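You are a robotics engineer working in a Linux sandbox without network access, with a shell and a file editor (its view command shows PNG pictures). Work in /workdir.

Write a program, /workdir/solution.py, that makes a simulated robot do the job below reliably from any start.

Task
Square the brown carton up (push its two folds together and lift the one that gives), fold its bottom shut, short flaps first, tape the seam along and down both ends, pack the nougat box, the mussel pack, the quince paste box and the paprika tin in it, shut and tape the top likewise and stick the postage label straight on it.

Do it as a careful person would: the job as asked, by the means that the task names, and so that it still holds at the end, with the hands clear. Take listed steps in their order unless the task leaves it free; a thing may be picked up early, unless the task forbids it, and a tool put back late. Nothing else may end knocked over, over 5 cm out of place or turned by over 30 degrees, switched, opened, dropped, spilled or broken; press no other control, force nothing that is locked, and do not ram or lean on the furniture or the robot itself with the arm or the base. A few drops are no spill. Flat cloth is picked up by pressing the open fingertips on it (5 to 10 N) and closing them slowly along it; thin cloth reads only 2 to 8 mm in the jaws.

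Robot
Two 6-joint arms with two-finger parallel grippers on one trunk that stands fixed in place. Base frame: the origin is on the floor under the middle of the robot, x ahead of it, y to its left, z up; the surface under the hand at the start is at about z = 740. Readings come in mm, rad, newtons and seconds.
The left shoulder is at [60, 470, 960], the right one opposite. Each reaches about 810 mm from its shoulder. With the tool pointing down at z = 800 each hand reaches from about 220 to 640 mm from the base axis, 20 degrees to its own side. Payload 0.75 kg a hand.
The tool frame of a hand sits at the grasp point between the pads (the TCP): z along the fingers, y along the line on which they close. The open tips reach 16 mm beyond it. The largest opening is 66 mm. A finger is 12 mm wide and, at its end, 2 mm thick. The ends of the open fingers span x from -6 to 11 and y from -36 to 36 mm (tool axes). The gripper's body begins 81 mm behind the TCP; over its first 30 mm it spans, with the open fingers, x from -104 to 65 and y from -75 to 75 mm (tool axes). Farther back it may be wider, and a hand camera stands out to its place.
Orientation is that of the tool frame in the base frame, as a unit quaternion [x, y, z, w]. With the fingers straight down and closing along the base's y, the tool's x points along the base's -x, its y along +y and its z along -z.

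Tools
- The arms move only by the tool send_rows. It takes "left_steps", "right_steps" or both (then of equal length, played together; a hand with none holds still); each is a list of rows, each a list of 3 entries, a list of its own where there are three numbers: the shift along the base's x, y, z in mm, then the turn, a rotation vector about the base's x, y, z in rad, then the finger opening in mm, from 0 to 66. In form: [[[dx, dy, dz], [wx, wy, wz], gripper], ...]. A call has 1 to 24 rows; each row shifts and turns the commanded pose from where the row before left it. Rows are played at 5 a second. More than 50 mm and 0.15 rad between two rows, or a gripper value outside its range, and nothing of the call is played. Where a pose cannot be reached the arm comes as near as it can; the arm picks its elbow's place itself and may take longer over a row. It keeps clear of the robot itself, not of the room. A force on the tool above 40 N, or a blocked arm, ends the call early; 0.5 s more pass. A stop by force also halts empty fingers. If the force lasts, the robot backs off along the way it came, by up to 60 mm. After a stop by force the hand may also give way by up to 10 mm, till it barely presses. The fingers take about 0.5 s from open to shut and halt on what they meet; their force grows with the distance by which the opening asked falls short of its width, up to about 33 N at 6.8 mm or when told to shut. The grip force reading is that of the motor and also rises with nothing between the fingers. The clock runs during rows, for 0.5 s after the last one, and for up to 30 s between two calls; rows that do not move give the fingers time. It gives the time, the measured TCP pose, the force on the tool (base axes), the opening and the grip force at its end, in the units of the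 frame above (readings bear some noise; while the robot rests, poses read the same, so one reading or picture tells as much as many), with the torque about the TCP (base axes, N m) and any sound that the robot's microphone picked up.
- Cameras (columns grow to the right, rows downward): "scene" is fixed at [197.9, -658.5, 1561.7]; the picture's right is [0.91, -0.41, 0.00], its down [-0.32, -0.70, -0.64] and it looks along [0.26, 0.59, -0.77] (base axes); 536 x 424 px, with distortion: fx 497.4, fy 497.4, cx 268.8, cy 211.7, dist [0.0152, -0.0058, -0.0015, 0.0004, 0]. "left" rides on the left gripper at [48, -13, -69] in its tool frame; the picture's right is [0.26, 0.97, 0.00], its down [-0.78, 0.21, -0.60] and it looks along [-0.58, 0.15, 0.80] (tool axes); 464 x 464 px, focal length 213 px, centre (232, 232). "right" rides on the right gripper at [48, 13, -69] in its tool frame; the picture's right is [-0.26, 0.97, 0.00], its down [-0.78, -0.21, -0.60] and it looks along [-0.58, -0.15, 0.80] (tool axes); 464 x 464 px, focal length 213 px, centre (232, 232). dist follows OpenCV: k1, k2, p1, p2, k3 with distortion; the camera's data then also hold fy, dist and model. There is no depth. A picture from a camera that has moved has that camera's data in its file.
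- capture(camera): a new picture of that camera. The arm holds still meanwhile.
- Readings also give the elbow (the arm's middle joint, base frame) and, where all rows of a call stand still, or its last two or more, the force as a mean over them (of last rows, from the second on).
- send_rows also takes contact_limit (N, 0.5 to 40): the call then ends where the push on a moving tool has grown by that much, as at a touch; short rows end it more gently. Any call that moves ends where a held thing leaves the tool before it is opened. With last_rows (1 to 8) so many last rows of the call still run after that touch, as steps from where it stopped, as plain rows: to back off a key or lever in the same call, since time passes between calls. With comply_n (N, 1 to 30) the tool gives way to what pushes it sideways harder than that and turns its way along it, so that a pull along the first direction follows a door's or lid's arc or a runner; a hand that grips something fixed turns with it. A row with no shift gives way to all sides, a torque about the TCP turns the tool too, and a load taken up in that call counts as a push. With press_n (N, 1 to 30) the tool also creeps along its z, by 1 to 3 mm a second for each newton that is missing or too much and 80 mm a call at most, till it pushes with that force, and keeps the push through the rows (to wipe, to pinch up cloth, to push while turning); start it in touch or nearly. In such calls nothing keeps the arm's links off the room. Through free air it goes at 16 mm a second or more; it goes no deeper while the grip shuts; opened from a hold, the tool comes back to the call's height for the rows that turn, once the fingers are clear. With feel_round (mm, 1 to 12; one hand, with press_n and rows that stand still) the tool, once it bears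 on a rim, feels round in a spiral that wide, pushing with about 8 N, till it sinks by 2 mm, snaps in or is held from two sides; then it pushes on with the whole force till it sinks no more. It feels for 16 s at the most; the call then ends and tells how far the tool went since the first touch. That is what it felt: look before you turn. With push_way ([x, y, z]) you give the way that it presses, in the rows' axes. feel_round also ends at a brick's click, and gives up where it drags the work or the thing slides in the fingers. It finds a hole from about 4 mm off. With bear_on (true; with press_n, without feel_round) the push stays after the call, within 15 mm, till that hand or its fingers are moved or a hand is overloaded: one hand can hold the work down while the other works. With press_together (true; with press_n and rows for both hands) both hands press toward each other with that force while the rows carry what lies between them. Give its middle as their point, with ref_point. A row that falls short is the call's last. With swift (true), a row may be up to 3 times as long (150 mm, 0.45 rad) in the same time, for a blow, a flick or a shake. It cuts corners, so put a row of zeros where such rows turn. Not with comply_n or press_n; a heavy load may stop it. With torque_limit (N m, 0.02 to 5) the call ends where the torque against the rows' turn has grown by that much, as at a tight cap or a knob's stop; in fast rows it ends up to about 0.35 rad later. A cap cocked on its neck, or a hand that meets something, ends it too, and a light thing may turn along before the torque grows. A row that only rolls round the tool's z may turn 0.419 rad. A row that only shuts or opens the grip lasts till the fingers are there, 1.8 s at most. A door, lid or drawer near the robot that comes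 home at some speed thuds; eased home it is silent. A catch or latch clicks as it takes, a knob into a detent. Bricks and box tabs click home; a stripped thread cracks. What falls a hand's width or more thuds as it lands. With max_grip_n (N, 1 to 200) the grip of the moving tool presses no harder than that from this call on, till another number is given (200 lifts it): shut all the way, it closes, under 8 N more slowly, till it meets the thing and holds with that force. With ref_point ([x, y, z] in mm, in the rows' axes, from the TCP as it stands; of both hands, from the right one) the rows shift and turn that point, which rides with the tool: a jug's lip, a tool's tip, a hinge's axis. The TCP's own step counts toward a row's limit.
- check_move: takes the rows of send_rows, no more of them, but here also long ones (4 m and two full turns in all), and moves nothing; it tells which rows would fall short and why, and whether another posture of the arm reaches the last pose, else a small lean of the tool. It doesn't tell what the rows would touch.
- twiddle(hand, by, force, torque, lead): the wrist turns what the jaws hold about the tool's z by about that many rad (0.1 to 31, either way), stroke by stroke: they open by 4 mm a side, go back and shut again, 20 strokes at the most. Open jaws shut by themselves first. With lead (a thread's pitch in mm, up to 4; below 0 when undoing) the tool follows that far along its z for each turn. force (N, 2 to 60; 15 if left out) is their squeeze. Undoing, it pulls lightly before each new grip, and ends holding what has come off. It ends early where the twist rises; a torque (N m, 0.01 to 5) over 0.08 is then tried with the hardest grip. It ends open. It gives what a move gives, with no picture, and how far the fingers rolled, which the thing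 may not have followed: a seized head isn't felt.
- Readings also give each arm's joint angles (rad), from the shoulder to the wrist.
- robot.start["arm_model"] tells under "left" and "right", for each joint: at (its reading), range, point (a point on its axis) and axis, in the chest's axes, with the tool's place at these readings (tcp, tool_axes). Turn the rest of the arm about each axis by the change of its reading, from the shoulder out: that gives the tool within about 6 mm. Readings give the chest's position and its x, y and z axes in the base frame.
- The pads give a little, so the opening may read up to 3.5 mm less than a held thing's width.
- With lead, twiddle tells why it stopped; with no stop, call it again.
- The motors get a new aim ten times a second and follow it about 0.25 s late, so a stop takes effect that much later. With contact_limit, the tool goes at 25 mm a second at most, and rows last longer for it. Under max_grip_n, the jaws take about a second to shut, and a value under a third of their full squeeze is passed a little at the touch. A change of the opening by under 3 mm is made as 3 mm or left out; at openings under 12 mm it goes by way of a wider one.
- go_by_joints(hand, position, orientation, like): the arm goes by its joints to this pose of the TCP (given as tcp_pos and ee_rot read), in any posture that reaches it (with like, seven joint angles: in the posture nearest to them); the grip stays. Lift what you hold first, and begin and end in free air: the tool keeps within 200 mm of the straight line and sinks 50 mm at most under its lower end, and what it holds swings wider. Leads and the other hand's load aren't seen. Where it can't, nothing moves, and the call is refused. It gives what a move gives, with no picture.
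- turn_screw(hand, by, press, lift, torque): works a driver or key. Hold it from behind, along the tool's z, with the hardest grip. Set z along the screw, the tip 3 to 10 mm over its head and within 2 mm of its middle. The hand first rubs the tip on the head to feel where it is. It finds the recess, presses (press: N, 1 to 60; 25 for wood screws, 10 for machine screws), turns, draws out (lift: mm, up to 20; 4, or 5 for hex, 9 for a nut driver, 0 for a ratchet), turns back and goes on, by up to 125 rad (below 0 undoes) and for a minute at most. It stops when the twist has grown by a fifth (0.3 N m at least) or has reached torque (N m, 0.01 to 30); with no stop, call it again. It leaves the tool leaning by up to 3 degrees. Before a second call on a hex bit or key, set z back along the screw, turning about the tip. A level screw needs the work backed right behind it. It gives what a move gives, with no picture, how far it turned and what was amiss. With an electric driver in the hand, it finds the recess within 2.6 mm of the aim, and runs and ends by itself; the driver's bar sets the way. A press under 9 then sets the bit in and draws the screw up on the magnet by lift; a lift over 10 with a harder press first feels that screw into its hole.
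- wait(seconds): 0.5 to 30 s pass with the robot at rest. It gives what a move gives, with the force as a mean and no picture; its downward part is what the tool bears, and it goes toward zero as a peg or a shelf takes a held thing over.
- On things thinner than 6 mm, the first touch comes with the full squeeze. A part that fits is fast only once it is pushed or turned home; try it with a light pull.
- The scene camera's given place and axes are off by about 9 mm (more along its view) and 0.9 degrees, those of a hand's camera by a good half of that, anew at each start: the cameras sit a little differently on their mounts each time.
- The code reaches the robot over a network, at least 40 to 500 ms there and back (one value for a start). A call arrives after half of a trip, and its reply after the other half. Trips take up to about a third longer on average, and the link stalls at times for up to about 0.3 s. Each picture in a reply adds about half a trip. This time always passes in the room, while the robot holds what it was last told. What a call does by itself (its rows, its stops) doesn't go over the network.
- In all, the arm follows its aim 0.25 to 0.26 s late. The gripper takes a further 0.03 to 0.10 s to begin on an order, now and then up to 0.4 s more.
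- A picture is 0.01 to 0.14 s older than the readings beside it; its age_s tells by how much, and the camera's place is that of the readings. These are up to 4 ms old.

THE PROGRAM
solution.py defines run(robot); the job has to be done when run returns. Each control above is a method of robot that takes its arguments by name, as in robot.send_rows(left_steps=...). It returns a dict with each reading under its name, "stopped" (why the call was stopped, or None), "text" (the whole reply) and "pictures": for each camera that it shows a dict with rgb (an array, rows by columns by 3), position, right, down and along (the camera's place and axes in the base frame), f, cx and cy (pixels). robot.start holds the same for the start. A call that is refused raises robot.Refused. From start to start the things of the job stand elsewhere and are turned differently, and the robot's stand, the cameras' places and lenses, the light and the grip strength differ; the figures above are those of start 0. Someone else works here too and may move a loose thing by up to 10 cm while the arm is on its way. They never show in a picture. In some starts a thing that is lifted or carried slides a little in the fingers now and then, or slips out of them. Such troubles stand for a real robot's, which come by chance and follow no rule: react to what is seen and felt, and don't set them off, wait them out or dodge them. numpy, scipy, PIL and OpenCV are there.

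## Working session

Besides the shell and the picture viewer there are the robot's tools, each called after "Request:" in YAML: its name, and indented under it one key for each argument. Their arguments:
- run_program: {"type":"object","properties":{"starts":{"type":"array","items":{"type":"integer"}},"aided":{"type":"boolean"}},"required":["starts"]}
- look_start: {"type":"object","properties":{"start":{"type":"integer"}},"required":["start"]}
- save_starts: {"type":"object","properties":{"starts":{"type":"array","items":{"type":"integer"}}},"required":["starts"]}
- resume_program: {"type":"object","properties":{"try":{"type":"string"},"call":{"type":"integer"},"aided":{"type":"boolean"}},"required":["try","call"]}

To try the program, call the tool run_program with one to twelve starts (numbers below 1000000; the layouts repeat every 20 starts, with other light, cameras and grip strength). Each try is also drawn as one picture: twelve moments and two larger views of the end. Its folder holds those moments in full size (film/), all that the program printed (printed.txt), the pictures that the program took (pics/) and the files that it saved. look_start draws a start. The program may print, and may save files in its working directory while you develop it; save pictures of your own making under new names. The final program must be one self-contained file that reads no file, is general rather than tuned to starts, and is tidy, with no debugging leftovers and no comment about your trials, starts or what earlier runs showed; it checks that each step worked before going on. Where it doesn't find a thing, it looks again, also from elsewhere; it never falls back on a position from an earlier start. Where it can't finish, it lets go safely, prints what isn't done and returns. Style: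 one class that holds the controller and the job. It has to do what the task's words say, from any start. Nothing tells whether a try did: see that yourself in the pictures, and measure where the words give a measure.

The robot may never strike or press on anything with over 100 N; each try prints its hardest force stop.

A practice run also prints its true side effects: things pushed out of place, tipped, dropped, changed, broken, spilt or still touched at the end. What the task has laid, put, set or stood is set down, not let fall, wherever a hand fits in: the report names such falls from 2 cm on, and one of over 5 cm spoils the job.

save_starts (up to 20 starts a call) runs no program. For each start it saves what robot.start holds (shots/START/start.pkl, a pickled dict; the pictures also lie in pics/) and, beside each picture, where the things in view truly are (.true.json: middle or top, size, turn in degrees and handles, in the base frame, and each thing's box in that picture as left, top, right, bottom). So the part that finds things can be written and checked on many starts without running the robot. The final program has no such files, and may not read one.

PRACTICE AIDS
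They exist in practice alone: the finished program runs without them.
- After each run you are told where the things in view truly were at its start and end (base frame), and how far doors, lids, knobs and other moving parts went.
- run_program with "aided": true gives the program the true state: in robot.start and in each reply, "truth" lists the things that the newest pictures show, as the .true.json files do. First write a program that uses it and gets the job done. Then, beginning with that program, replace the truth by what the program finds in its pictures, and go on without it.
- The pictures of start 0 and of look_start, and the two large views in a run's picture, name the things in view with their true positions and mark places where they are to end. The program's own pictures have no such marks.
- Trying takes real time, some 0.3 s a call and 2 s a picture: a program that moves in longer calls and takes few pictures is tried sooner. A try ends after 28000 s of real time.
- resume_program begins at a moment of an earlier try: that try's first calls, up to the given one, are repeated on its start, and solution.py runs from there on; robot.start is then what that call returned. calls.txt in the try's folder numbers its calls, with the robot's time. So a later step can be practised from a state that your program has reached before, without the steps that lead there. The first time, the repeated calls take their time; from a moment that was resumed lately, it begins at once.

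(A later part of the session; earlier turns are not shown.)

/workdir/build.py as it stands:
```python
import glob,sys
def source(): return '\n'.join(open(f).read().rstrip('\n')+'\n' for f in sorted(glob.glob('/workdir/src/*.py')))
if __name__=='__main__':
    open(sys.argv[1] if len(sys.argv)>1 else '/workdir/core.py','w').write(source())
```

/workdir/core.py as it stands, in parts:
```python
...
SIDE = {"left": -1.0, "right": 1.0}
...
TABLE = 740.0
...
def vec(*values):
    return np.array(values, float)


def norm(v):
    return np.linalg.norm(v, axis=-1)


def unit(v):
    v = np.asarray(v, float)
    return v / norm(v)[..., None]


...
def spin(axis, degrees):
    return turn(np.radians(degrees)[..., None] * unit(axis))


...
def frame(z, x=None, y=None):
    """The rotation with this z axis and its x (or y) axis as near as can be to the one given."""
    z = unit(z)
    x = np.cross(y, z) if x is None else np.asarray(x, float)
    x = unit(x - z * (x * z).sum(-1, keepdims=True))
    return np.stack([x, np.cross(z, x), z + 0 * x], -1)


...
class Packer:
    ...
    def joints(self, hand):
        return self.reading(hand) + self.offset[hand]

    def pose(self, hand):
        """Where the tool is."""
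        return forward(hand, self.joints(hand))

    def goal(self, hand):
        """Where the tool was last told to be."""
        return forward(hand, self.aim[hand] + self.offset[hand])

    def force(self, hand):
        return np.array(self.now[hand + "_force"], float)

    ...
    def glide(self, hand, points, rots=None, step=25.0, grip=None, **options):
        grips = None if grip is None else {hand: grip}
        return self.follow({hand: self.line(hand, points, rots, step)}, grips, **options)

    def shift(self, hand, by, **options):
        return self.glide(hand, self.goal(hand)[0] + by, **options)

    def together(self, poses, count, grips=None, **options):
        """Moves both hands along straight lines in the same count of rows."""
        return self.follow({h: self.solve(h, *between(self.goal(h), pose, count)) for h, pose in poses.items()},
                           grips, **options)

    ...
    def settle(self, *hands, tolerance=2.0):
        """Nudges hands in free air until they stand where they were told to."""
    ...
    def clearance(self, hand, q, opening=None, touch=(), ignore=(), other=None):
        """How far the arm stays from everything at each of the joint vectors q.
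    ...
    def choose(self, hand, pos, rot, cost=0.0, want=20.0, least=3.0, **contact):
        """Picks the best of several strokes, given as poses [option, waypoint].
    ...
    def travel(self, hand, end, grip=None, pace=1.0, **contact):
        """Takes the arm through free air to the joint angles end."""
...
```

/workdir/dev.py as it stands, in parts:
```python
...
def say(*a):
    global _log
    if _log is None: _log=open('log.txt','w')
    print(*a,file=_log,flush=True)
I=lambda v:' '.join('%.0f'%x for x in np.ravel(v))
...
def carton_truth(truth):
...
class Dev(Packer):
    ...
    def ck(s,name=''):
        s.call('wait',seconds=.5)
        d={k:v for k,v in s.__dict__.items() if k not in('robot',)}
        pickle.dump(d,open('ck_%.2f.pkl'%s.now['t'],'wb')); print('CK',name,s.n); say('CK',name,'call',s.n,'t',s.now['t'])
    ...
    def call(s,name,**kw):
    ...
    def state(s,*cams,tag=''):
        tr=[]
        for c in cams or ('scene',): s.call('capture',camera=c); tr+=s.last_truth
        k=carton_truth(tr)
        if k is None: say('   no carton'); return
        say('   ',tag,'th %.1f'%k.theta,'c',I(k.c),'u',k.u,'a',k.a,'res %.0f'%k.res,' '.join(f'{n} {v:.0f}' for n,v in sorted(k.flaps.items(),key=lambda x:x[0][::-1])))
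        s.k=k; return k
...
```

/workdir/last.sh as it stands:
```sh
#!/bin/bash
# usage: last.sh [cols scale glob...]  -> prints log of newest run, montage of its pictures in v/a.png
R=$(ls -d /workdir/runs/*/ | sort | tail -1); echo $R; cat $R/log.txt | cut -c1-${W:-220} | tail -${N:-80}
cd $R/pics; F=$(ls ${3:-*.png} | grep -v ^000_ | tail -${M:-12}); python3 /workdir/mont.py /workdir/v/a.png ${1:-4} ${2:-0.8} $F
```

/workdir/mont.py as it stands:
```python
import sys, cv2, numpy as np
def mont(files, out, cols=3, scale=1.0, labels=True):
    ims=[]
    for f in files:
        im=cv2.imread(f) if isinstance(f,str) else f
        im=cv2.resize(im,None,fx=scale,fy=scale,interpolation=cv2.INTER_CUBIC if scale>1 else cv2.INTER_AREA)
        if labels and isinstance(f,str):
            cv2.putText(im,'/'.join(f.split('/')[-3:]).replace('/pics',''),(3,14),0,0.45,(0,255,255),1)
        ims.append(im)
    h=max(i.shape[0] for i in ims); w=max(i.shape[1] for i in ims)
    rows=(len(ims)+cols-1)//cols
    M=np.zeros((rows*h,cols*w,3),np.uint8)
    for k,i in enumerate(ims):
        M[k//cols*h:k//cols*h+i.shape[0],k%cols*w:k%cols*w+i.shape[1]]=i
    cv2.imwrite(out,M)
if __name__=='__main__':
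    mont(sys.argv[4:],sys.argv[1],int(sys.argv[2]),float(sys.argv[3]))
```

```bash
cd /workdir && W=150 ./last.sh 4 0.7
```

```text
/workdir/runs/028_start6/
loaded /workdir/runs/027_start6/ck_62.30.pkl
     th 2.0 c 419 -176 746 u [-0.11 -0.99  0.  ] a [ 0.99 -0.11 -0.  ] res 1 bB 0 fB 0 lB 0 fT 0 lT 0
TRIAL 28 10 30 737 1/-1 | left z err 19.2
     th 2.0 c 420 -162 746 u [-0.11 -0.99  0.  ] a [ 0.99 -0.11 -0.  ] res 1 bB 0 fB 0 lB 0 bT 0 fT 0 lT 0
     th 2.0 c 418 -151 746 u [-0.1  -0.99  0.  ] a [ 0.99 -0.1   0.  ] res 1 fB 0 lB 0 bT 0 fT 0 lT 0
  STOPPED stopped in row 4 (right hand): the force on the tool passed its limit at 44 N (the readings are from after the
TRIAL 24 14 30 737 0/2 | left z err -0.1
     th 2.0 c 418 -151 746 u [-0.1  -0.99  0.  ] a [ 0.99 -0.1   0.  ] res 1 bB 0 fB 0 lB 0 bT 0 fT 0 lT 0
     th 2.0 c 418 -150 746 u [-0.1  -0.99  0.  ] a [ 0.99 -0.1   0.  ] res 1 fB 0 lB 0 bT 0 fT 0 lT 0
  STOPPED stopped in row 3 (right hand): the force on the tool passed its limit at 41 N (the readings are from after the
TRIAL 21 17 12 737 3/1 | left z err 0.0
     th 2.0 c 419 -140 746 u [-0.09 -1.    0.  ] a [ 1.   -0.09 -0.  ] res 1 bB 0 fB 0 lB 0 bT 0 fT 0 lT 0
     th 2.0 c 419 -136 746 u [-0.08 -1.    0.  ] a [ 1.   -0.08  0.  ] res 0 bB 0 fB 0 lB 0 fT 0 lT 0
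  STOPPED stopped in row 4 (right hand): the force on the tool passed its limit at 41 N (the readings are from after the
TRIAL 33 14 30 737 0/2 | left z err 0.6
     th 2.0 c 420 -138 746 u [-0.07 -1.    0.  ] a [ 1.   -0.07  0.  ] res 1 bB 0 fB 0 lB 0 bT 0 fT 0 lT 0
     th 2.0 c 421 -138 746 u [-0.07 -1.    0.  ] a [ 1.   -0.07  0.  ] res 1 bB 0 fB 0 lB 0 fT 0 lT 0
TRIAL 24 5 30 737 13/12 19/15 22/18 25/21 27/24 29/26 32/28 33/31 | left z err 11.2
     th 2.1 c 429 -128 756 u [-0.08 -1.    0.05] a [ 1.   -0.08  0.  ] res 1 bB 0 fB 0 lB 0 bT 0 fT 0 lT -0
     th 2.0 c 422 -137 746 u [-0.07 -1.    0.  ] a [ 1.   -0.07 -0.  ] res 1 bB 0 fB 0 lB 0 fT 0 lT -0
  STOPPED stopped in row 3 (right hand): the force on the tool passed its limit at 55 N (the readings are from after the
TRIAL 24 23 30 737 -0/-1 | left z err 0.0
     th 2.0 c 423 -139 746 u [-0.07 -1.    0.  ] a [ 1.   -0.07  0.  ] res 1 bB 0 fB 0 lB 0 bT 0 fT 0 lT -0
     th 2.0 c 423 -139 746 u [-0.07 -1.    0.  ] a [ 1.   -0.07 -0.  ] res 1 fB 0 lB 0 bT 0 fT 0 lT -0
  STOPPED stopped in row 4 (right hand): the force on the tool passed its limit at 43 N (the readings are from after the
TRIAL 15 14 30 737 1/-1 | left z err 0.0
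     th 2.0 c 423 -139 746 u [-0.07 -1.    0.  ] a [ 1.   -0.07 -0.  ] res 1 bB 0 fB 0 lB 0 bT 0 fT 0 lT -0
     th 2.0 c 423 -139 746 u [-0.07 -1.    0.  ] a [ 1.   -0.07 -0.  ] res 1 bB 0 fB 0 lB 0 fT 0 lT -0
TRIAL 30 8 65 737 10/10 18/14 22/18 24/20 27/23 30/26 32/29 35/31 | left z err 13.5
     th 2.1 c 430 -128 771 u [-0.07 -0.99  0.14] a [ 1.   -0.07  0.  ] res 1 bB 0 fB 0 lB 0 bT 0 fT 0 lT -0
     th 2.0 c 422 -138 746 u [-0.08 -1.    0.  ] a [ 1.   -0.08 -0.  ] res 1 fB 0 lB 0 bT 0 fT 0 lT -0
TRIAL 36 2 100 737 8/10 18/13 21/17 26/20 27/23 31/26 32/28 36/31 | left z err 14.1
     th 2.1 c 434 -126 783 u [-0.06 -0.98  0.2 ] a [ 1.   -0.06  0.  ] res 1 bB 0 fB 0 lB 0 bT 0 fT 0 lT -0
     th 2.0 c 427 -138 746 u [-0.07 -1.    0.  ] a [ 1.   -0.07  0.  ] res 1 bB 0 fB 0 lB 0 fT 0 lT -0
TRIAL 24 14 30 742 -0/0 | left z err 11.8
     th 2.0 c 426 -126 746 u [-0.08 -1.    0.  ] a [ 1.   -0.08  0.  ] res 1 bB 0 fB 0 lB 0 bT 0 fT 0 lT -0
```

View /workdir/runs/028_start6/film.png

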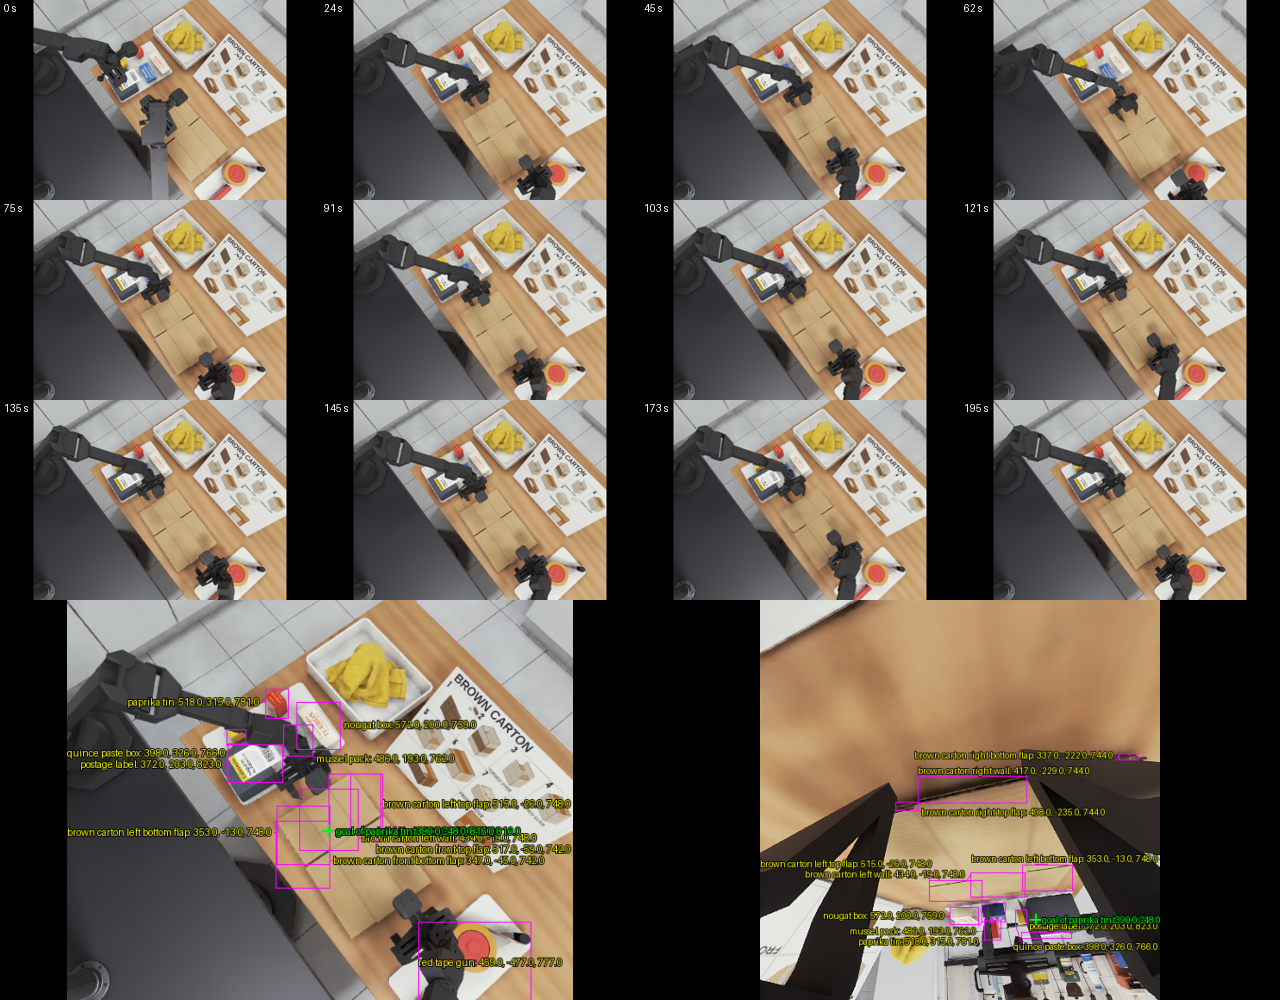

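```bash
cd /workdir && cat > solution.py <<'EOF'
exec(open('/workdir/dev.py').read())
def run(robot):
    d=Dev(robot); d.verbose=False
    def side(h,p,t,m=1):
        w=u*-SIDE[h]; R=frame(w*np.sin(np.radians(t))-Z*np.cos(np.radians(t)),x=-w*m); return p-R@vec(-6*m,0,16),R
    def corner(h,m=1): p,R=d.pose(h); return p+R@vec(-6*m,0,16)
    d.shift('left',60*Z); d.shift('right',30*Z)
    for tl,tr,zr,lift in ((18,10,744,30),(18,20,745,30),(18,35,749,30),(18,35,751,30),(18,0,743,30),(10,10,744,30),(28,10,744,30),(18,35,749,6),(18,-10,744,30),(18,27,747,60)):
        k=d.state(); u=unit(k.u*[1,1,0]); A=k.c-u*177.5; C=k.c+u*177.5; A[2]=740+12*np.sin(np.radians(tl)); C[2]=zr
        s=max(0,(A[1]-5)/-u[1])
        d.together({'left':side('left',A-20*u+45*Z,tl),'right':side('right',C+(14+s)*u+45*Z,tr)},6,free=True)
        d.together({'left':side('left',A-20*u+6*Z,tl),'right':side('right',C+(14+s)*u+4*Z,tr)},5,free=True)
        A=A+u*s;C=C+u*s
        d.glide('left',*side('left',A+1*Z,tl),step=8); d.glide('left',*side('left',A-5*Z,tl),step=3)
        d.glide('right',*side('right',C+5*u,tr),step=4,free=True); d.settle('right',tolerance=1)
        d.glide('right',*side('right',C-16*u,tr),step=5); say('   corners',corner('left'),corner('right'),'F',d.force('left'),d.force('right'),'room',I([d.clearance(h,d.joints(h),touch=('table',),ignore=('carton',)) for h in SIDE]))
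        ph=np.arcsin(lift/355); w=u*np.cos(ph)+Z*np.sin(ph); C=A*[1,1,0]+zr*Z+355*w
        d.glide('right',*side('right',C-18*w,tr),step=8); log=[]; last=0
        for i in range(9):
            e=(d.pose('right')[0]-d.goal('right')[0])@w; F=-d.force('right')@w; log.append('%.0f/%.0f'%(-F,e))
            if e<last-2 or e<4 or norm(d.force('right'))>33: break
            last=e
            if not d.glide('right',*side('right',C-(23+5*i)*w,tr),step=2): break
        say('TRIAL',tl,tr,zr,lift,' '.join(log),'|',corner('left')); d.state()
        d.glide('right',*side('right',A*[1,1,0]+(zr+4)*Z+345*u,tr),step=15); d.glide('right',*side('right',A*[1,1,0]+(zr+4)*Z+365*u,tr),step=10)
        d.together({'left':side('left',A-22*u+20*Z,tl),'right':side('right',A*[1,1,0]+780*Z+368*u,tr)},3)
EOF
```

```text
(no output)
```

Request:
resume_program:
  try: "runs/027_start6"
  call: 52
  aided: true

```text
start 6: the program ran to its end; ended at 277 s after 191 calls; force stops 2, the hardest at 48 N; side effects: none; picture: runs/029_start6/film.png
truly, at the start (base frame, mm): brown carton middle [431.0, -128.0, 742.0], turned -90.0 degrees; nougat box middle [572.0, 200.0, 759.0], turned 87.0 degrees; brown carton inside top [388.0, -128.0, 816.0], turned -90.0 degrees; mussel pack middle [486.0, 193.0, 762.0], turned 82.0 degrees; quince paste box middle [398.0, 326.0, 766.0], turned 81.0 degrees; paprika tin middle [518.0, 315.0, 781.0], turned 91.0 degrees; postage label middle [372.0, 203.0, 823.0], turned 85.0 degrees; label feeder middle [346.0, 206.0, 785.0], turned 85.0 degrees; brown carton left bottom flap middle [349.0, -95.0, 748.0], turned to 0.0 degrees (shut 90.0, open 0.0); brown carton front bottom flap middle [345.0, -128.0, 742.0], turned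 to 0.0 degrees (shut 90.0, open 0.0); brown carton left wall middle [431.0, -95.0, 748.0], turned to 2.0 degrees (shut 90.0, open 0.0); parcel board middle [451.0, 246.0, 744.0], turned 85.0 degrees; brown carton left top flap middle [512.0, -95.0, 748.0], turned to 0.0 degrees (shut 90.0, open 0.0); brown carton back bottom flap middle [346.0, -273.0, 751.0], turned to 0.0 degrees (shut 90.0, open 0.0); brown carton front top flap middle [516.0, -128.0, 742.0], turned to 0.0 degrees (shut 90.0, open 0.0); brown carton back wall middle [431.0, -273.0, 751.0], turned to 178.0 degrees (shut 90.0, open 0.0)
truly, at the end (base frame, mm): nougat box middle [572.0, 200.0, 759.0], turned 87.0 degrees; brown carton inside top [390.0, -93.0, 816.0], turned -91.0 degrees; mussel pack middle [486.0, 193.0, 762.0], turned 82.0 degrees; quince paste box middle [398.0, 326.0, 766.0], turned 81.0 degrees; paprika tin middle [518.0, 315.0, 781.0], turned 91.0 degrees; postage label middle [372.0, 203.0, 823.0], turned 85.0 degrees; brown carton left wall middle [433.0, -61.0, 751.0], turned to 3.9 degrees (shut 90.0, open 0.0); brown carton right wall middle [429.0, -271.0, 747.0], turned to 3.9 degrees (shut 90.0, open 0.0); tape gun board middle [460.0, -490.0, 744.0], turned -90.0 degrees; brown carton left top flap middle [514.0, -62.0, 751.0], turned to -0.1 degrees (shut 90.0, open 0.0); brown carton left bottom flap middle [352.0, -59.0, 751.0], turned to 0.0 degrees (shut 90.0, open 0.0); brown carton right bottom flap middle [347.0, -269.0, 747.0], turned to 0.1 degrees (shut 90.0, open 0.0); brown carton right top flap middle [510.0, -273.0, 747.0], turned to 0.2 degrees (shut 90.0, open 0.0); brown carton back wall middle [429.0, -238.0, 756.0], turned to 176.1 degrees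 (shut 90.0, open 0.0); brown carton front top flap middle [517.0, -95.0, 742.0], turned to 0.4 degrees (shut 90.0, open 0.0); brown carton front bottom flap middle [347.0, -92.0, 742.0], turned to 0.3 degrees (shut 90.0, open 0.0)
truly, parts that move: brown carton left bottom flap turns from 90 (shut) to 0 (open) degrees: 0 at the start, 0 to 0 on the way, 0 at the end; brown carton front bottom flap turns from 90 (shut) to 0 (open) degrees: 0 at the start, 0 to 0.3 on the way, 0.3 at the end; brown carton left wall turns from 90 (shut) to 0 (open) degrees: 2 at the start, 2 to 23.1 on the way, 3.9 at the end; brown carton left top flap turns from 90 (shut) to 0 (open) degrees: 0 at the start, -0.1 to 0 on the way, -0.1 at the end; brown carton back bottom flap turns from 90 (shut) to 0 (open) degrees: 0 at the start, 0 to 0.2 on the way, 0.2 at the end; brown carton front top flap turns from 90 (shut) to 0 (open) degrees: 0 at the start, 0 to 0.5 on the way, 0.4 at the end; brown carton back wall turns from 90 (shut) to 0 (open) degrees: 178 at the start, 156.9 to 178 on the way, 176.1 at the end; brown carton back top flap turns from 90 (shut) to 0 (open) degrees: 0.1 at the start, 0.1 to 0.2 on the way, 0.2 at the end
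```

```bash
cd /workdir && W=130 ./last.sh 4 0.7 | sed 's/ u \[.*//'
```

```text
/workdir/runs/029_start6/
loaded /workdir/runs/027_start6/ck_62.30.pkl
     th 2.0 c 419 -176 746
   corners [446.54   0.4  745.17] [ 400.84 -344.64  743.67] F [-4.3  7.4  5. ] [-11.2 -11.6   8.1] room 52 32
TRIAL 18 10 744 30 9/8 16/12 20/16 24/19 27/23 29/25 34/28 | [453.29   9.38 743.72]
     th 10.3 c 428 -161 757
     th 2.0 c 421 -175 746
  STOPPED stopped in row 5 (right hand): the force on the tool passed its limit at 41 N (the readings are from after the
   corners [443.26   6.41 743.09] [ 405.35 -347.86  746.54] F [-7.7  7.4 -0.2] [-0.8  1.5 -0.8] room 47 23
TRIAL 18 20 745 30 -1/-2 | [443.26   6.41 743.09]
     th 2.0 c 422 -169 746
     th 2.0 c 422 -169 746
   corners [440.23   7.28 742.76] [ 408.57 -338.35  749.83] F [-7.6 12.2 12.2] [ -5.1 -12.7  12. ] room 44 9
TRIAL 18 35 749 30 7/7 16/10 22/15 27/19 30/22 34/25 | [444.55  13.   742.26]
     th 8.6 c 428 -159 755
     th 2.0 c 429 -162 746
  STOPPED stopped in row 5 (right hand): the force on the tool passed its limit at 48 N (the readings are from after the
   corners [445.43   5.87 743.18] [ 413.88 -353.52  749.61] F [-9.3  6.2  2.2] [-1.4 -5.3  8.3] room 47 -1
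TRIAL 18 35 751 30 0/1 | [445.12   5.61 743.52]
     th 2.0 c 429 -167 746
     th 2.0 c 429 -168 746
   corners [447.23  10.45 742.22] [ 414.44 -338.27  741.97] F [-6.1 13.1 15.3] [-9.7 -9.7  4.8] room 46 43
TRIAL 18 0 743 30 9/6 17/12 21/16 26/21 30/25 32/28 | [448.87  12.01 742.71]
     th 11.0 c 434 -159 757
     th 2.0 c 432 -162 746
   corners [450.8    9.03 740.45] [ 414.38 -337.81  744.27] F [-6.7 10.3 11.9] [-11.2 -10.2   7.7] room 58 36
TRIAL 10 10 744 30 7/5 13/8 16/11 18/13 21/16 22/18 25/21 27/23 32/26 | [469.64  27.35 740.43]
     th 2.0 c 436 -144 755
     th 2.0 c 424 -167 746
   corners [435.5    7.32 746.47] [ 417.27 -340.52  743.95] F [-4.7  9.7 13.6] [ -8.7 -13.2  12.7] room 29 35
TRIAL 28 10 744 30 9/6 16/11 18/13 25/18 30/23 33/28 | [439.4    9.98 746.17]
     th 10.8 c 425 -161 758
     th 2.0 c 422 -171 746
   corners [429.19   7.34 742.64] [ 416.5  -338.5   750.03] F [-0.6  7.1 14.1] [-4.5 -8.6  8.2] room 36 8
TRIAL 18 35 749 6 8/7 14/12 20/16 27/20 31/25 34/29 | [430.97   9.62 743.11]
     th 2.0 c 422 -163 746
     th 2.0 c 423 -164 746
   corners [428.96   6.52 743.69] [ 417.07 -343.39  744.28] F [-9.  13.8 12.5] [ -9.3 -13.7   6.3] room 37 45
TRIAL 18 -10 744 30 9/11 18/15 23/19 27/24 31/29 34/32 | [431.11   9.91 742.67]
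     th 2.0 c 427 -163 758
     th 2.0 c 427 -166 746
   corners [430.76   4.8  743.93] [ 427.2  -343.24  748.63] F [-1.2  5.3 12.4] [ -5.6 -15.2  16.1] room 38 11
TRIAL 18 27 747 60 6/8 15/12 15/12 21/17 27/21 31/26 34/30 | [432.51   8.01 742.99]
     th 21.2 c 431 -161 770
```

```bash
cd /workdir && cat > solution.py <<'EOF'
exec(open('/workdir/dev.py').read())
def run(robot):
    d=Dev(robot); d.verbose=False
    def side(h,p,t,m=1):
        w=u*-SIDE[h]; R=frame(w*np.sin(np.radians(t))-Z*np.cos(np.radians(t)),x=-w*m); return p-R@vec(-6*m,0,16),R
    def corner(h,m=1): p,R=d.pose(h); return p+R@vec(-6*m,0,16)
    def st(): d.call('capture',camera='scene'); return carton_truth(d.last_truth)
    d.shift('left',60*Z); d.shift('right',30*Z)
    for tl,tr,zr,lift in ((18,10,745,25),(18,3,745,25),(18,17,747,25),(23,10,745,25),(28,10,745,25),(33,10,745,25),(14,10,745,25),(23,24,748,25),(23,10,748,25),(23,17,750,25),(23,10,745,15),(38,10,745,25)):
        k=st(); u=unit(k.u*[1,1,0]); A=k.c-u*177.5; C=k.c+u*177.5; A[2]=740+12*np.sin(np.radians(tl)); C[2]=zr
        s=max(0,(A[1]-5)/-u[1])
        d.together({'left':side('left',A-20*u+45*Z,tl),'right':side('right',C+(14+s)*u+45*Z,tr)},6,free=True)
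        d.together({'left':side('left',A-20*u+6*Z,tl),'right':side('right',C+(14+s)*u+4*Z,tr)},5,free=True)
        A=A+u*s;C=C+u*s
        d.glide('left',*side('left',A+1*Z,tl),step=8); d.glide('left',*side('left',A-5*Z,tl),step=3)
        d.glide('right',*side('right',C+5*u,tr),step=4,free=True); d.settle('right',tolerance=1)
        d.glide('right',*side('right',C-12*u,tr),step=4); z=corner('left')[2],corner('right')[2]
        ph=np.arcsin(lift/355); w=u*np.cos(ph)+Z*np.sin(ph); C=A*[1,1,0]+zr*Z+355*w
        d.glide('right',*side('right',C-14*w,tr),step=8); log=[]
        for i in range(9):
            k=st(); log.append('%.0f:%.1f'%(d.force('right')@w,k.theta))
            if k.theta>3 or norm(d.force('right'))>33: break
            if not d.glide('right',*side('right',C-(19+5*i)*w,tr),step=2): break
        say('TRIAL',tl,tr,zr,lift,'z %.1f %.1f'%z,' '.join(log),'| %.1f'%corner('left')[2],I(k.c))
        d.glide('right',*side('right',A*[1,1,0]+(zr+2)*Z+345*u,tr),step=15); d.glide('right',*side('right',A*[1,1,0]+(zr+4)*Z+365*u,tr),step=10)
        d.together({'left':side('left',A-22*u+20*Z,tl),'right':side('right',A*[1,1,0]+780*Z+368*u,tr)},3)
EOF
```

```text
(no output)
```

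Request:
resume_program:
  try: "runs/027_start6"
  call: 52
  aided: true

```text
start 6: the program ran to its end; ended at 358 s after 329 calls; force stops 9, the hardest at 45 N; side effects: none; picture: runs/030_start6/film.png
truly, at the start (base frame, mm): brown carton middle [431.0, -128.0, 742.0], turned -90.0 degrees; nougat box middle [572.0, 200.0, 759.0], turned 87.0 degrees; brown carton inside top [388.0, -128.0, 816.0], turned -90.0 degrees; mussel pack middle [486.0, 193.0, 762.0], turned 82.0 degrees; quince paste box middle [398.0, 326.0, 766.0], turned 81.0 degrees; paprika tin middle [518.0, 315.0, 781.0], turned 91.0 degrees; postage label middle [372.0, 203.0, 823.0], turned 85.0 degrees; label feeder middle [346.0, 206.0, 785.0], turned 85.0 degrees; brown carton left bottom flap middle [349.0, -95.0, 748.0], turned to 0.0 degrees (shut 90.0, open 0.0); brown carton front bottom flap middle [345.0, -128.0, 742.0], turned to 0.0 degrees (shut 90.0, open 0.0); brown carton left wall middle [431.0, -95.0, 748.0], turned to 2.0 degrees (shut 90.0, open 0.0); parcel board middle [451.0, 246.0, 744.0], turned 85.0 degrees; brown carton left top flap middle [512.0, -95.0, 748.0], turned to 0.0 degrees (shut 90.0, open 0.0); brown carton back bottom flap middle [346.0, -273.0, 751.0], turned to 0.0 degrees (shut 90.0, open 0.0); brown carton front top flap middle [516.0, -128.0, 742.0], turned to 0.0 degrees (shut 90.0, open 0.0); brown carton back wall middle [431.0, -273.0, 751.0], turned to 178.0 degrees (shut 90.0, open 0.0)
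truly, at the end (base frame, mm): nougat box middle [572.0, 200.0, 759.0], turned 87.0 degrees; brown carton inside top [417.0, -198.0, 816.0], turned -90.0 degrees; mussel pack middle [486.0, 193.0, 762.0], turned 82.0 degrees; quince paste box middle [398.0, 326.0, 766.0], turned 81.0 degrees; paprika tin middle [518.0, 315.0, 781.0], turned 91.0 degrees; postage label middle [372.0, 203.0, 823.0], turned 85.0 degrees; brown carton right wall middle [458.0, -376.0, 744.0], turned to 2.0 degrees (shut 90.0, open 0.0); tape gun board middle [464.0, -528.0, 744.0], turned -90.0 degrees; brown carton back wall middle [458.0, -343.0, 751.0], turned to 178.0 degrees (shut 90.0, open 0.0); brown carton right bottom flap middle [377.0, -375.0, 744.0], turned to 0.2 degrees (shut 90.0, open 0.0); brown carton right top flap middle [540.0, -376.0, 745.0], turned to 0.4 degrees (shut 90.0, open 0.0); red tape gun middle [451.0, -549.0, 777.0], turned -28.0 degrees; brown carton back bottom flap middle [373.0, -343.0, 751.0], turned to 0.1 degrees (shut 90.0, open 0.0); brown carton back top flap middle [544.0, -343.0, 751.0], turned to 0.0 degrees (shut 90.0, open 0.0); brown carton left wall middle [459.0, -165.0, 748.0], turned to 2.0 degrees (shut 90.0, open 0.0); brown carton left bottom flap middle [378.0, -165.0, 748.0], turned to -0.1 degrees (shut 90.0, open 0.0)
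truly, parts that move: brown carton left bottom flap turns from 90 (shut) to 0 (open) degrees: 0 at the start, -0.1 to 0 on the way, -0.1 at the end; brown carton front bottom flap turns from 90 (shut) to 0 (open) degrees: 0 at the start, 0 to 0.5 on the way, 0.4 at the end; brown carton left wall turns from 90 (shut) to 0 (open) degrees: 2 at the start, 2 to 9.9 on the way, 2 at the end; brown carton left top flap turns from 90 (shut) to 0 (open) degrees: 0 at the start, -0.2 to 0 on the way, -0.2 at the end; brown carton back bottom flap turns from 90 (shut) to 0 (open) degrees: 0 at the start, 0 to 0.1 on the way, 0.1 at the end; brown carton front top flap turns from 90 (shut) to 0 (open) degrees: 0 at the start, 0 to 0.7 on the way, 0.7 at the end; brown carton back wall turns from 90 (shut) to 0 (open) degrees: 178 at the start, 170.1 to 178 on the way, 178 at the end; brown carton back top flap turns from 90 (shut) to 0 (open) degrees: 0.1 at the start, 0 to 0.2 on the way, 0 at the end
```

```bash
cd /workdir && W=130 ./last.sh 4 0.7 | sed 's/ u \[.*//'
```

```text
/workdir/runs/030_start6/
loaded /workdir/runs/027_start6/ck_62.30.pkl
TRIAL 18 10 745 25 z 744.6 744.9 7:2.0 13:2.0 18:2.0 21:2.0 25:2.0 27:2.0 30:2.0 32:2.1 | 743.7 427 -161 754
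TRIAL 18 3 745 25 z 744.0 744.6 5:2.0 14:2.0 19:2.0 22:2.0 24:2.0 28:2.0 31:2.0 33:7.8 | 743.6 429 -160 753
TRIAL 18 17 747 25 z 744.0 746.0 5:2.0 12:2.0 18:2.0 23:2.0 26:2.0 28:2.0 32:2.1 | 743.3 435 -159 756
TRIAL 23 10 745 25 z 744.0 744.2 7:2.0 16:2.0 20:2.0 25:2.0 26:2.0 29:9.7 | 744.4 437 -162 756
TRIAL 28 10 745 25 z 746.4 744.5 6:2.0 12:2.0 18:2.0 22:2.0 22:9.9 | 745.1 439 -160 757
TRIAL 33 10 745 25 z 747.6 744.4 7:2.0 15:2.0 18:2.0 22:2.0 25:2.0 29:2.0 31:2.0 34:2.0 | 747.5 442 -160 754
TRIAL 14 10 745 25 z 742.3 744.6 7:2.0 16:2.0 19:2.0 23:2.0 24:2.0 27:2.0 28:2.1 32:2.1 33:2.1 | 741.8 447 -157 755
TRIAL 23 24 748 25 z 747.0 747.7 3:2.0 9:2.0 12:2.1 18:2.1 23:2.1 28:2.1 30:2.1 | 747.1 453 -161 748
  STOPPED stopped in row 1 (right hand): the force on the tool passed its limit at 40 N (the readings are from after the
  STOPPED stopped in row 5 (right hand): the force on the tool passed its limit at 40 N (the readings are from after the
  STOPPED stopped in row 4 (right hand): the force on the tool passed its limit at 40 N (the readings are from after the
TRIAL 23 10 748 25 z 744.8 744.4 -0:2.0 2:2.0 4:2.0 6:2.0 6:2.0 9:2.0 8:2.0 14:2.0 10:2.0 | 744.9 452 -159 747
  STOPPED stopped in row 4 (right hand): the force on the tool passed its limit at 45 N (the readings are from after the
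TRIAL 23 17 750 25 z 744.3 746.1 6:2.0 12:2.0 16:2.0 20:2.0 24:2.0 27:2.0 31:2.0 33:2.0 | 744.1 450 -196 751
  STOPPED stopped in row 3 (right hand): the force on the tool passed its limit at 40 N (the readings are from after the
  STOPPED stopped in row 5 (right hand): the force on the tool passed its limit at 40 N (the readings are from after the
TRIAL 23 10 745 15 z 745.3 744.7 1:2.0 1:2.0 6:2.0 9:2.0 12:2.0 16:2.0 10:2.0 12:2.0 16:2.0 | 744.6 451 -190 747
  STOPPED stopped in row 1 (right hand): the force on the tool passed its limit at 45 N (the readings are from after the
  STOPPED stopped in row 4 (right hand): the force on the tool passed its limit at 42 N (the readings are from after the
  STOPPED stopped in row 5 (right hand): the force on the tool passed its limit at 44 N (the readings are from after the
TRIAL 38 10 745 25 z 749.1 751.6 0:2.0 2:2.0 1:2.0 2:2.0 2:2.0 3:2.0 4:2.0 5:2.0 4:2.0 | 749.1 449 -227 747
```

```bash
cd /workdir && cat > exp_buckle.py <<'EOF'
def buckle_trials(d,trials,A0,u0):
    d.verbose=False
    def side(h,p,t,u,m=1):
        w=u*-SIDE[h]; R=frame(w*np.sin(np.radians(t))-Z*np.cos(np.radians(t)),x=-w*m); return p-R@vec(-6*m,0,16),R
    def corner(h,m=1): p,R=d.pose(h); return p+R@vec(-6*m,0,16)
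    def st(): d.call('capture',camera='scene'); return carton_truth(d.last_truth)
    for tl,ml,tr,mr,zr,lift in trials:
        k=st(); u=unit(k.u*[1,1,0]); A=k.c-u*177.5; C=k.c+u*177.5; A[2]=740+12*np.sin(np.radians(tl)); C[2]=zr; zl=A[2]
        L=lambda p,u:side('left',p,tl,u,ml); R=lambda p,u:side('right',p,tr,u,mr)
        for h,(p,r) in (('left',L(A-18*u+45*Z,u)),('right',R(C+14*u+45*Z,u))):
            b=d.choose(h,p[None,None],r,least=-50); d.travel(h,b.q[0],grip=66)
        d.together({'left':L(A-18*u+6*Z,u),'right':R(C+14*u+3*Z,u)},5,free=True)
        d.together({'left':L(A+2*Z,u),'right':R(C+1*u+2*Z,u)},4)
        u=u0; A=A0*[1,1,0]+zl*Z; C=A0*[1,1,0]+355*u+zr*Z
        d.together({'left':L(A+2*Z,u),'right':R(C-6*u+2*Z,u)},5)
        d.together({'left':L(A-5*Z,u),'right':R(C+7*u,u)},3); d.settle('right',tolerance=.8)
        d.glide('right',*R(C-12*u,u),step=4); z=corner('left',ml)[2],corner('right',mr)[2]
        room=[d.clearance(h,d.joints(h),touch=('table',),ignore=('carton',)) for h in SIDE]
        ph=np.arcsin(lift/355); w=u*np.cos(ph)+Z*np.sin(ph); C=A*[1,1,0]+zr*Z+355*w
        d.glide('right',*R(C-14*w,u),step=8); log=[]
        for i in range(9):
            k=st(); log.append('%.0f:%.1f'%(d.force('right')@w,k.theta))
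            if k.theta>3 or norm(d.force('right'))>33: break
            if not d.glide('right',*R(C-(19+5*i)*w,u),step=2): break
        say('TRIAL',tl,ml,tr,mr,zr,lift,'z %.1f %.1f'%z,' '.join(log[-4:]),'| %.1f'%corner('left',ml)[2],I(k.c),'room',I(room))
        d.glide('right',*R(A*[1,1,0]+(zr+4)*Z+345*u,u),step=15); d.glide('right',*R(A*[1,1,0]+(zr+5)*Z+365*u,u),step=10)
        d.together({'left':L(A-15*u+30*Z,u),'right':R(A*[1,1,0]+780*Z+368*u,u)},3)
EOF
cat > solution.py <<'EOF'
exec(open('/workdir/dev.py').read()); exec(open('/workdir/exp_buckle.py').read())
def run(robot):
    d=Dev(robot); d.shift('left',60*Z); d.shift('right',30*Z)
    buckle_trials(d,[(27,1,10,1,745,25),(27,1,16,1,746,25),(27,1,30,1,748,25),(27,1,30,1,750,25),(27,1,30,1,752,25),(27,1,3,1,745,25),(27,1,38,1,750,25),(20,1,30,1,750,25),
       (27,1,10,-1,745,25),(27,1,25,-1,749,25),(20,-1,10,1,745,25),(27,-1,10,1,745,25)],vec(410,0,0),spin(Z,-99)@X)
EOF
```

```text
(no output)
```

Request:
resume_program:
  try: "runs/027_start6"
  call: 52
  aided: true

```text
start 6: the program ran to its end; ended at 391 s after 333 calls; force stops 0; side effects: none; picture: runs/031_start6/film.png
truly, at the start (base frame, mm): brown carton middle [431.0, -128.0, 742.0], turned -90.0 degrees; nougat box middle [572.0, 200.0, 759.0], turned 87.0 degrees; brown carton inside top [388.0, -128.0, 816.0], turned -90.0 degrees; mussel pack middle [486.0, 193.0, 762.0], turned 82.0 degrees; quince paste box middle [398.0, 326.0, 766.0], turned 81.0 degrees; paprika tin middle [518.0, 315.0, 781.0], turned 91.0 degrees; postage label middle [372.0, 203.0, 823.0], turned 85.0 degrees; label feeder middle [346.0, 206.0, 785.0], turned 85.0 degrees; brown carton left bottom flap middle [349.0,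 -95.0, 748.0], turned to 0.0 degrees (shut 90.0, open 0.0); brown carton front bottom flap middle [345.0, -128.0, 742.0], turned to 0.0 degrees (shut 90.0, open 0.0); brown carton left wall middle [431.0, -95.0, 748.0], turned to 2.0 degrees (shut 90.0, open 0.0); parcel board middle [451.0, 246.0, 744.0], turned 85.0 degrees; brown carton left top flap middle [512.0, -95.0, 748.0], turned to 0.0 degrees (shut 90.0, open 0.0); brown carton back bottom flap middle [346.0, -273.0, 751.0], turned to 0.0 degrees (shut 90.0, open 0.0); brown carton front top flap middle [516.0, -128.0, 742.0], turned to 0.0 degrees (shut 90.0, open 0.0); brown carton back wall middle [431.0, -273.0, 751.0], turned to 178.0 degrees (shut 90.0, open 0.0)
truly, at the end (base frame, mm): nougat box middle [572.0, 200.0, 759.0], turned 87.0 degrees; brown carton inside top [378.0, -96.0, 816.0], turned -101.0 degrees; mussel pack middle [486.0, 193.0, 762.0], turned 82.0 degrees; quince paste box middle [398.0, 326.0, 766.0], turned 81.0 degrees; paprika tin middle [517.0, 315.0, 781.0], turned 91.0 degrees; postage label middle [360.0, 209.0, 823.0], turned 77.0 degrees; brown carton left wall middle [426.0, -72.0, 748.0], turned to 2.0 degrees (shut 90.0, open 0.0); brown carton right wall middle [386.0, -279.0, 744.0], turned to 2.0 degrees (shut 90.0, open 0.0); brown carton left bottom flap middle [346.0, -57.0, 748.0], turned to 0.4 degrees (shut 90.0, open 0.0); brown carton right bottom flap middle [306.0, -263.0, 744.0], turned to -0.0 degrees (shut 90.0, open 0.0); brown carton back wall middle [392.0, -246.0, 751.0], turned to 178.0 degrees (shut 90.0, open 0.0); brown carton right top flap middle [465.0, -294.0, 744.0], turned to 0.1 degrees (shut 90.0, open 0.0); brown carton front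 bottom flap middle [336.0, -88.0, 742.0], turned to 0.0 degrees (shut 90.0, open 0.0); brown carton left top flap middle [505.0, -88.0, 748.0], turned to -0.1 degrees (shut 90.0, open 0.0); brown carton back bottom flap middle [308.0, -230.0, 750.0], turned to 0.4 degrees (shut 90.0, open 0.0); tape gun board middle [460.0, -490.0, 744.0], turned -90.0 degrees
truly, parts that move: brown carton left bottom flap turns from 90 (shut) to 0 (open) degrees: 0 at the start, -0.8 to 0.5 on the way, 0.4 at the end; brown carton front bottom flap turns from 90 (shut) to 0 (open) degrees: 0 at the start, -0.5 to 0.2 on the way, 0 at the end; brown carton left wall turns from 90 (shut) to 0 (open) degrees: 2 at the start, 2 to 9.5 on the way, 2 at the end; brown carton left top flap turns from 90 (shut) to 0 (open) degrees: 0 at the start, -0.1 to 0 on the way, -0.1 at the end; brown carton back bottom flap turns from 90 (shut) to 0 (open) degrees: 0 at the start, -0.9 to 0.5 on the way, 0.4 at the end; brown carton front top flap turns from 90 (shut) to 0 (open) degrees: 0 at the start, 0 to 0.4 on the way, 0.4 at the end; brown carton back wall turns from 90 (shut) to 0 (open) degrees: 178 at the start, 170.5 to 178 on the way, 178 at the end; brown carton back top flap turns from 90 (shut) to 0 (open) degrees: 0.1 at the start, 0.1 to 0.2 on the way, 0.2 at the end
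```

```bash
cd /workdir && W=130 ./last.sh 4 0.7 | sed 's/ u \[.*//'
```

```text
/workdir/runs/031_start6/
loaded /workdir/runs/027_start6/ck_62.30.pkl
[53]  l 427 -72 833 e 4 -5 13 F 11 -13 -6
[54]  r 383 -437 917 e 5 -3 6 F 0 0 -7
TRIAL 27 1 10 1 745 25 z 749.6 746.4 24:2.0 26:2.0 28:2.0 33:2.0 | 749.1 427 -164 754 room 34 35
TRIAL 27 1 16 1 746 25 z 748.0 746.9 21:2.0 26:2.0 29:2.0 33:2.1 | 748.1 433 -163 756 room 33 32
TRIAL 27 1 30 1 748 25 z 749.1 748.6 21:2.0 25:2.1 30:2.1 33:2.1 | 748.8 438 -163 753 room 33 22
TRIAL 27 1 30 1 750 25 z 751.0 748.4 4:2.0 3:2.0 4:2.0 4:2.0 | 749.8 433 -174 746 room 33 23
TRIAL 27 1 30 1 752 25 z 745.5 748.9 6:2.0 13:9.5 | 745.7 435 -177 758 room 30 23
TRIAL 27 1 3 1 745 25 z 744.9 745.8 18:2.0 16:2.0 22:2.0 26:9.5 | 744.9 438 -173 756 room 30 36
TRIAL 27 1 38 1 750 25 z 747.8 750.6 23:2.1 26:2.1 30:2.1 34:2.1 | 748.2 449 -165 753 room 31 16
TRIAL 20 1 30 1 750 25 z 747.9 749.0 3:2.0 4:2.0 3:2.0 4:2.0 | 749.0 443 -177 746 room 40 25
TRIAL 27 1 10 -1 745 25 z 748.5 746.3 22:2.0 25:2.0 30:2.0 34:2.0 | 749.4 451 -169 757 room 32 31
TRIAL 27 1 25 -1 749 25 z 751.2 747.8 5:2.0 3:2.0 4:2.0 4:2.0 | 751.0 451 -177 746 room 33 17
TRIAL 20 -1 10 1 745 25 z 740.5 745.6 13:2.0 21:2.0 25:2.0 28:8.0 | 740.7 405 -172 754 room 7 31
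TRIAL 27 -1 10 1 745 25 z 745.9 744.4 20:2.0 26:2.0 29:2.0 34:2.0 | 745.8 409 -171 755 room 6 29
```

```bash
cd /workdir
cat > solution.py <<'EOF'
exec(open('/workdir/dev.py').read())
def run(robot):
    d=Dev(robot); d.shift('left',60*Z); d.shift('right',30*Z)
    k=d.state(); u=unit(k.u*[1,1,0]); A=(k.c-u*177.5)*[1,1,0]+740*Z; C=A+355*u
    def side(h,p,t):
        w=u*-SIDE[h]; R=frame(w*np.sin(np.radians(t))-Z*np.cos(np.radians(t)),x=-w); return p-R@vec(-6,0,16),R
    L=lambda p,t=27:side('left',p,t); R=lambda p,t=30:side('right',p,t)
    for h,(p,r) in (('left',L(A-14*u+45*Z)),('right',R(C+10*u+45*Z))):
        b=d.choose(h,p[None,None],r,least=-50); d.travel(h,b.q[0],grip=66)
    d.together({'left':L(A-14*u+0*Z),'right':R(C+10*u+9*Z)},6); d.settle('right',tolerance=.8)
    A=A-12*u; C=C-12*u
    d.glide('right',*R(C-14*u+9*Z),step=5)
    def arc(th,push,move,r=145): th=np.radians(th); c=vec(210+r*np.cos(th),r*np.sin(th)); c*=1-push/norm(c); return A+u*(move+c[0])+Z*(c[1]+4)
    d.glide('right',*R(arc(9,20,0)),step=5); d.state()
    d.glide('right',*R(arc(14,28,0)),step=4); d.state()
    for th,push,move,tl,tr in ((28,18,0,27,28),(42,10,10,32,25),(55,6,30,38,22),(70,4,55,44,20),(85,2,70,50,20),(98,0,75,52,20)):
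        d.together({'left':L(A+u*move+(12*np.sin(np.radians(tl))+2)*Z,tl),'right':R(arc(th,push,move),tr)},6); d.state()
    say(d.last_truth)
    d.together({'left':L(A+u*70+12*Z,50),'right':R(arc(75,-8,75),20)},8); d.state()
    d.together({'left':L(A+u*55+15*Z,48),'right':R(arc(55,-25,75)+20*Z,20)},8); d.state()
    d.together({'left':L(A+u*10+100*Z,45),'right':R(arc(55,-35,75)+80*Z,20)},5); d.state()
    d.ck('open')
EOF
```

```text
(no output)
```

Request:
resume_program:
  try: "runs/027_start6"
  call: 52
  aided: true

```text
start 6: the program ran to its end; ended at 96 s after 33 calls; force stops 0; side effects: none; picture: runs/032_start6/film.png
truly, at the start (base frame, mm): brown carton middle [431.0, -128.0, 742.0], turned -90.0 degrees; nougat box middle [572.0, 200.0, 759.0], turned 87.0 degrees; brown carton inside top [388.0, -128.0, 816.0], turned -90.0 degrees; mussel pack middle [486.0, 193.0, 762.0], turned 82.0 degrees; quince paste box middle [398.0, 326.0, 766.0], turned 81.0 degrees; paprika tin middle [518.0, 315.0, 781.0], turned 91.0 degrees; postage label middle [372.0, 203.0, 823.0], turned 85.0 degrees; label feeder middle [346.0, 206.0, 785.0], turned 85.0 degrees; brown carton left bottom flap middle [349.0, -95.0, 748.0], turned to 0.0 degrees (shut 90.0, open 0.0); brown carton front bottom flap middle [345.0, -128.0, 742.0], turned to 0.0 degrees (shut 90.0, open 0.0); brown carton left wall middle [431.0, -95.0, 748.0], turned to 2.0 degrees (shut 90.0, open 0.0); parcel board middle [451.0, 246.0, 744.0], turned 85.0 degrees; brown carton left top flap middle [512.0, -95.0, 748.0], turned to 0.0 degrees (shut 90.0, open 0.0); brown carton back bottom flap middle [346.0, -273.0, 751.0], turned to 0.0 degrees (shut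 90.0, open 0.0); brown carton front top flap middle [516.0, -128.0, 742.0], turned to 0.0 degrees (shut 90.0, open 0.0); brown carton back wall middle [431.0, -273.0, 751.0], turned to 178.0 degrees (shut 90.0, open 0.0)
truly, at the end (base frame, mm): nougat box middle [572.0, 200.0, 759.0], turned 87.0 degrees; brown carton inside top [387.0, -76.0, 816.0], turned -96.0 degrees; mussel pack middle [486.0, 193.0, 762.0], turned 82.0 degrees; quince paste box middle [398.0, 326.0, 766.0], turned 81.0 degrees; paprika tin middle [518.0, 315.0, 781.0], turned 91.0 degrees; postage label middle [372.0, 203.0, 823.0], turned 85.0 degrees; brown carton left wall middle [432.0, -48.0, 748.0], turned to 2.0 degrees (shut 90.0, open 0.0); brown carton left top flap middle [513.0, -57.0, 748.0], turned to 0.0 degrees (shut 90.0, open 0.0); brown carton left bottom flap middle [351.0, -39.0, 748.0], turned to 0.0 degrees (shut 90.0, open 0.0); brown carton front top flap middle [513.0, -90.0, 742.0], turned to 0.2 degrees (shut 90.0, open 0.0); brown carton front bottom flap middle [344.0, -71.0, 742.0], turned to 0.0 degrees (shut 90.0, open 0.0); label feeder middle [346.0, 206.0, 785.0], turned 85.0 degrees; red tape gun middle [459.0, -478.0, 777.0], turned 0.0 degrees; parcel board middle [451.0, 246.0, 744.0], turned 85.0 degrees; tape gun board middle [460.0, -490.0, 744.0], turned -90.0 degrees; brown carton back wall middle [413.0, -224.0, 751.0], turned to 178.0 degrees (shut 90.0, open 0.0)
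truly, parts that move: brown carton left bottom flap turns from 90 (shut) to 0 (open) degrees: 0 at the start, 0 to 0 on the way, 0 at the end; brown carton front bottom flap turns from 90 (shut) to 0 (open) degrees: 0 at the start, 0 to 0 on the way, 0 at the end; brown carton left wall turns from 90 (shut) to 0 (open) degrees: 2 at the start, 2 to 2 on the way, 2 at the end; brown carton left top flap turns from 90 (shut) to 0 (open) degrees: 0 at the start, 0 to 0 on the way, 0 at the end; brown carton back bottom flap turns from 90 (shut) to 0 (open) degrees: 0 at the start, 0 to 0.1 on the way, 0.1 at the end; brown carton front top flap turns from 90 (shut) to 0 (open) degrees: 0 at the start, 0 to 0.2 on the way, 0.2 at the end; brown carton back wall turns from 90 (shut) to 0 (open) degrees: 178 at the start, 178 to 178 on the way, 178 at the end; brown carton back top flap turns from 90 (shut) to 0 (open) degrees: 0.1 at the start, 0.1 to 0.1 on the way, 0.1 at the end
CK open 85
```

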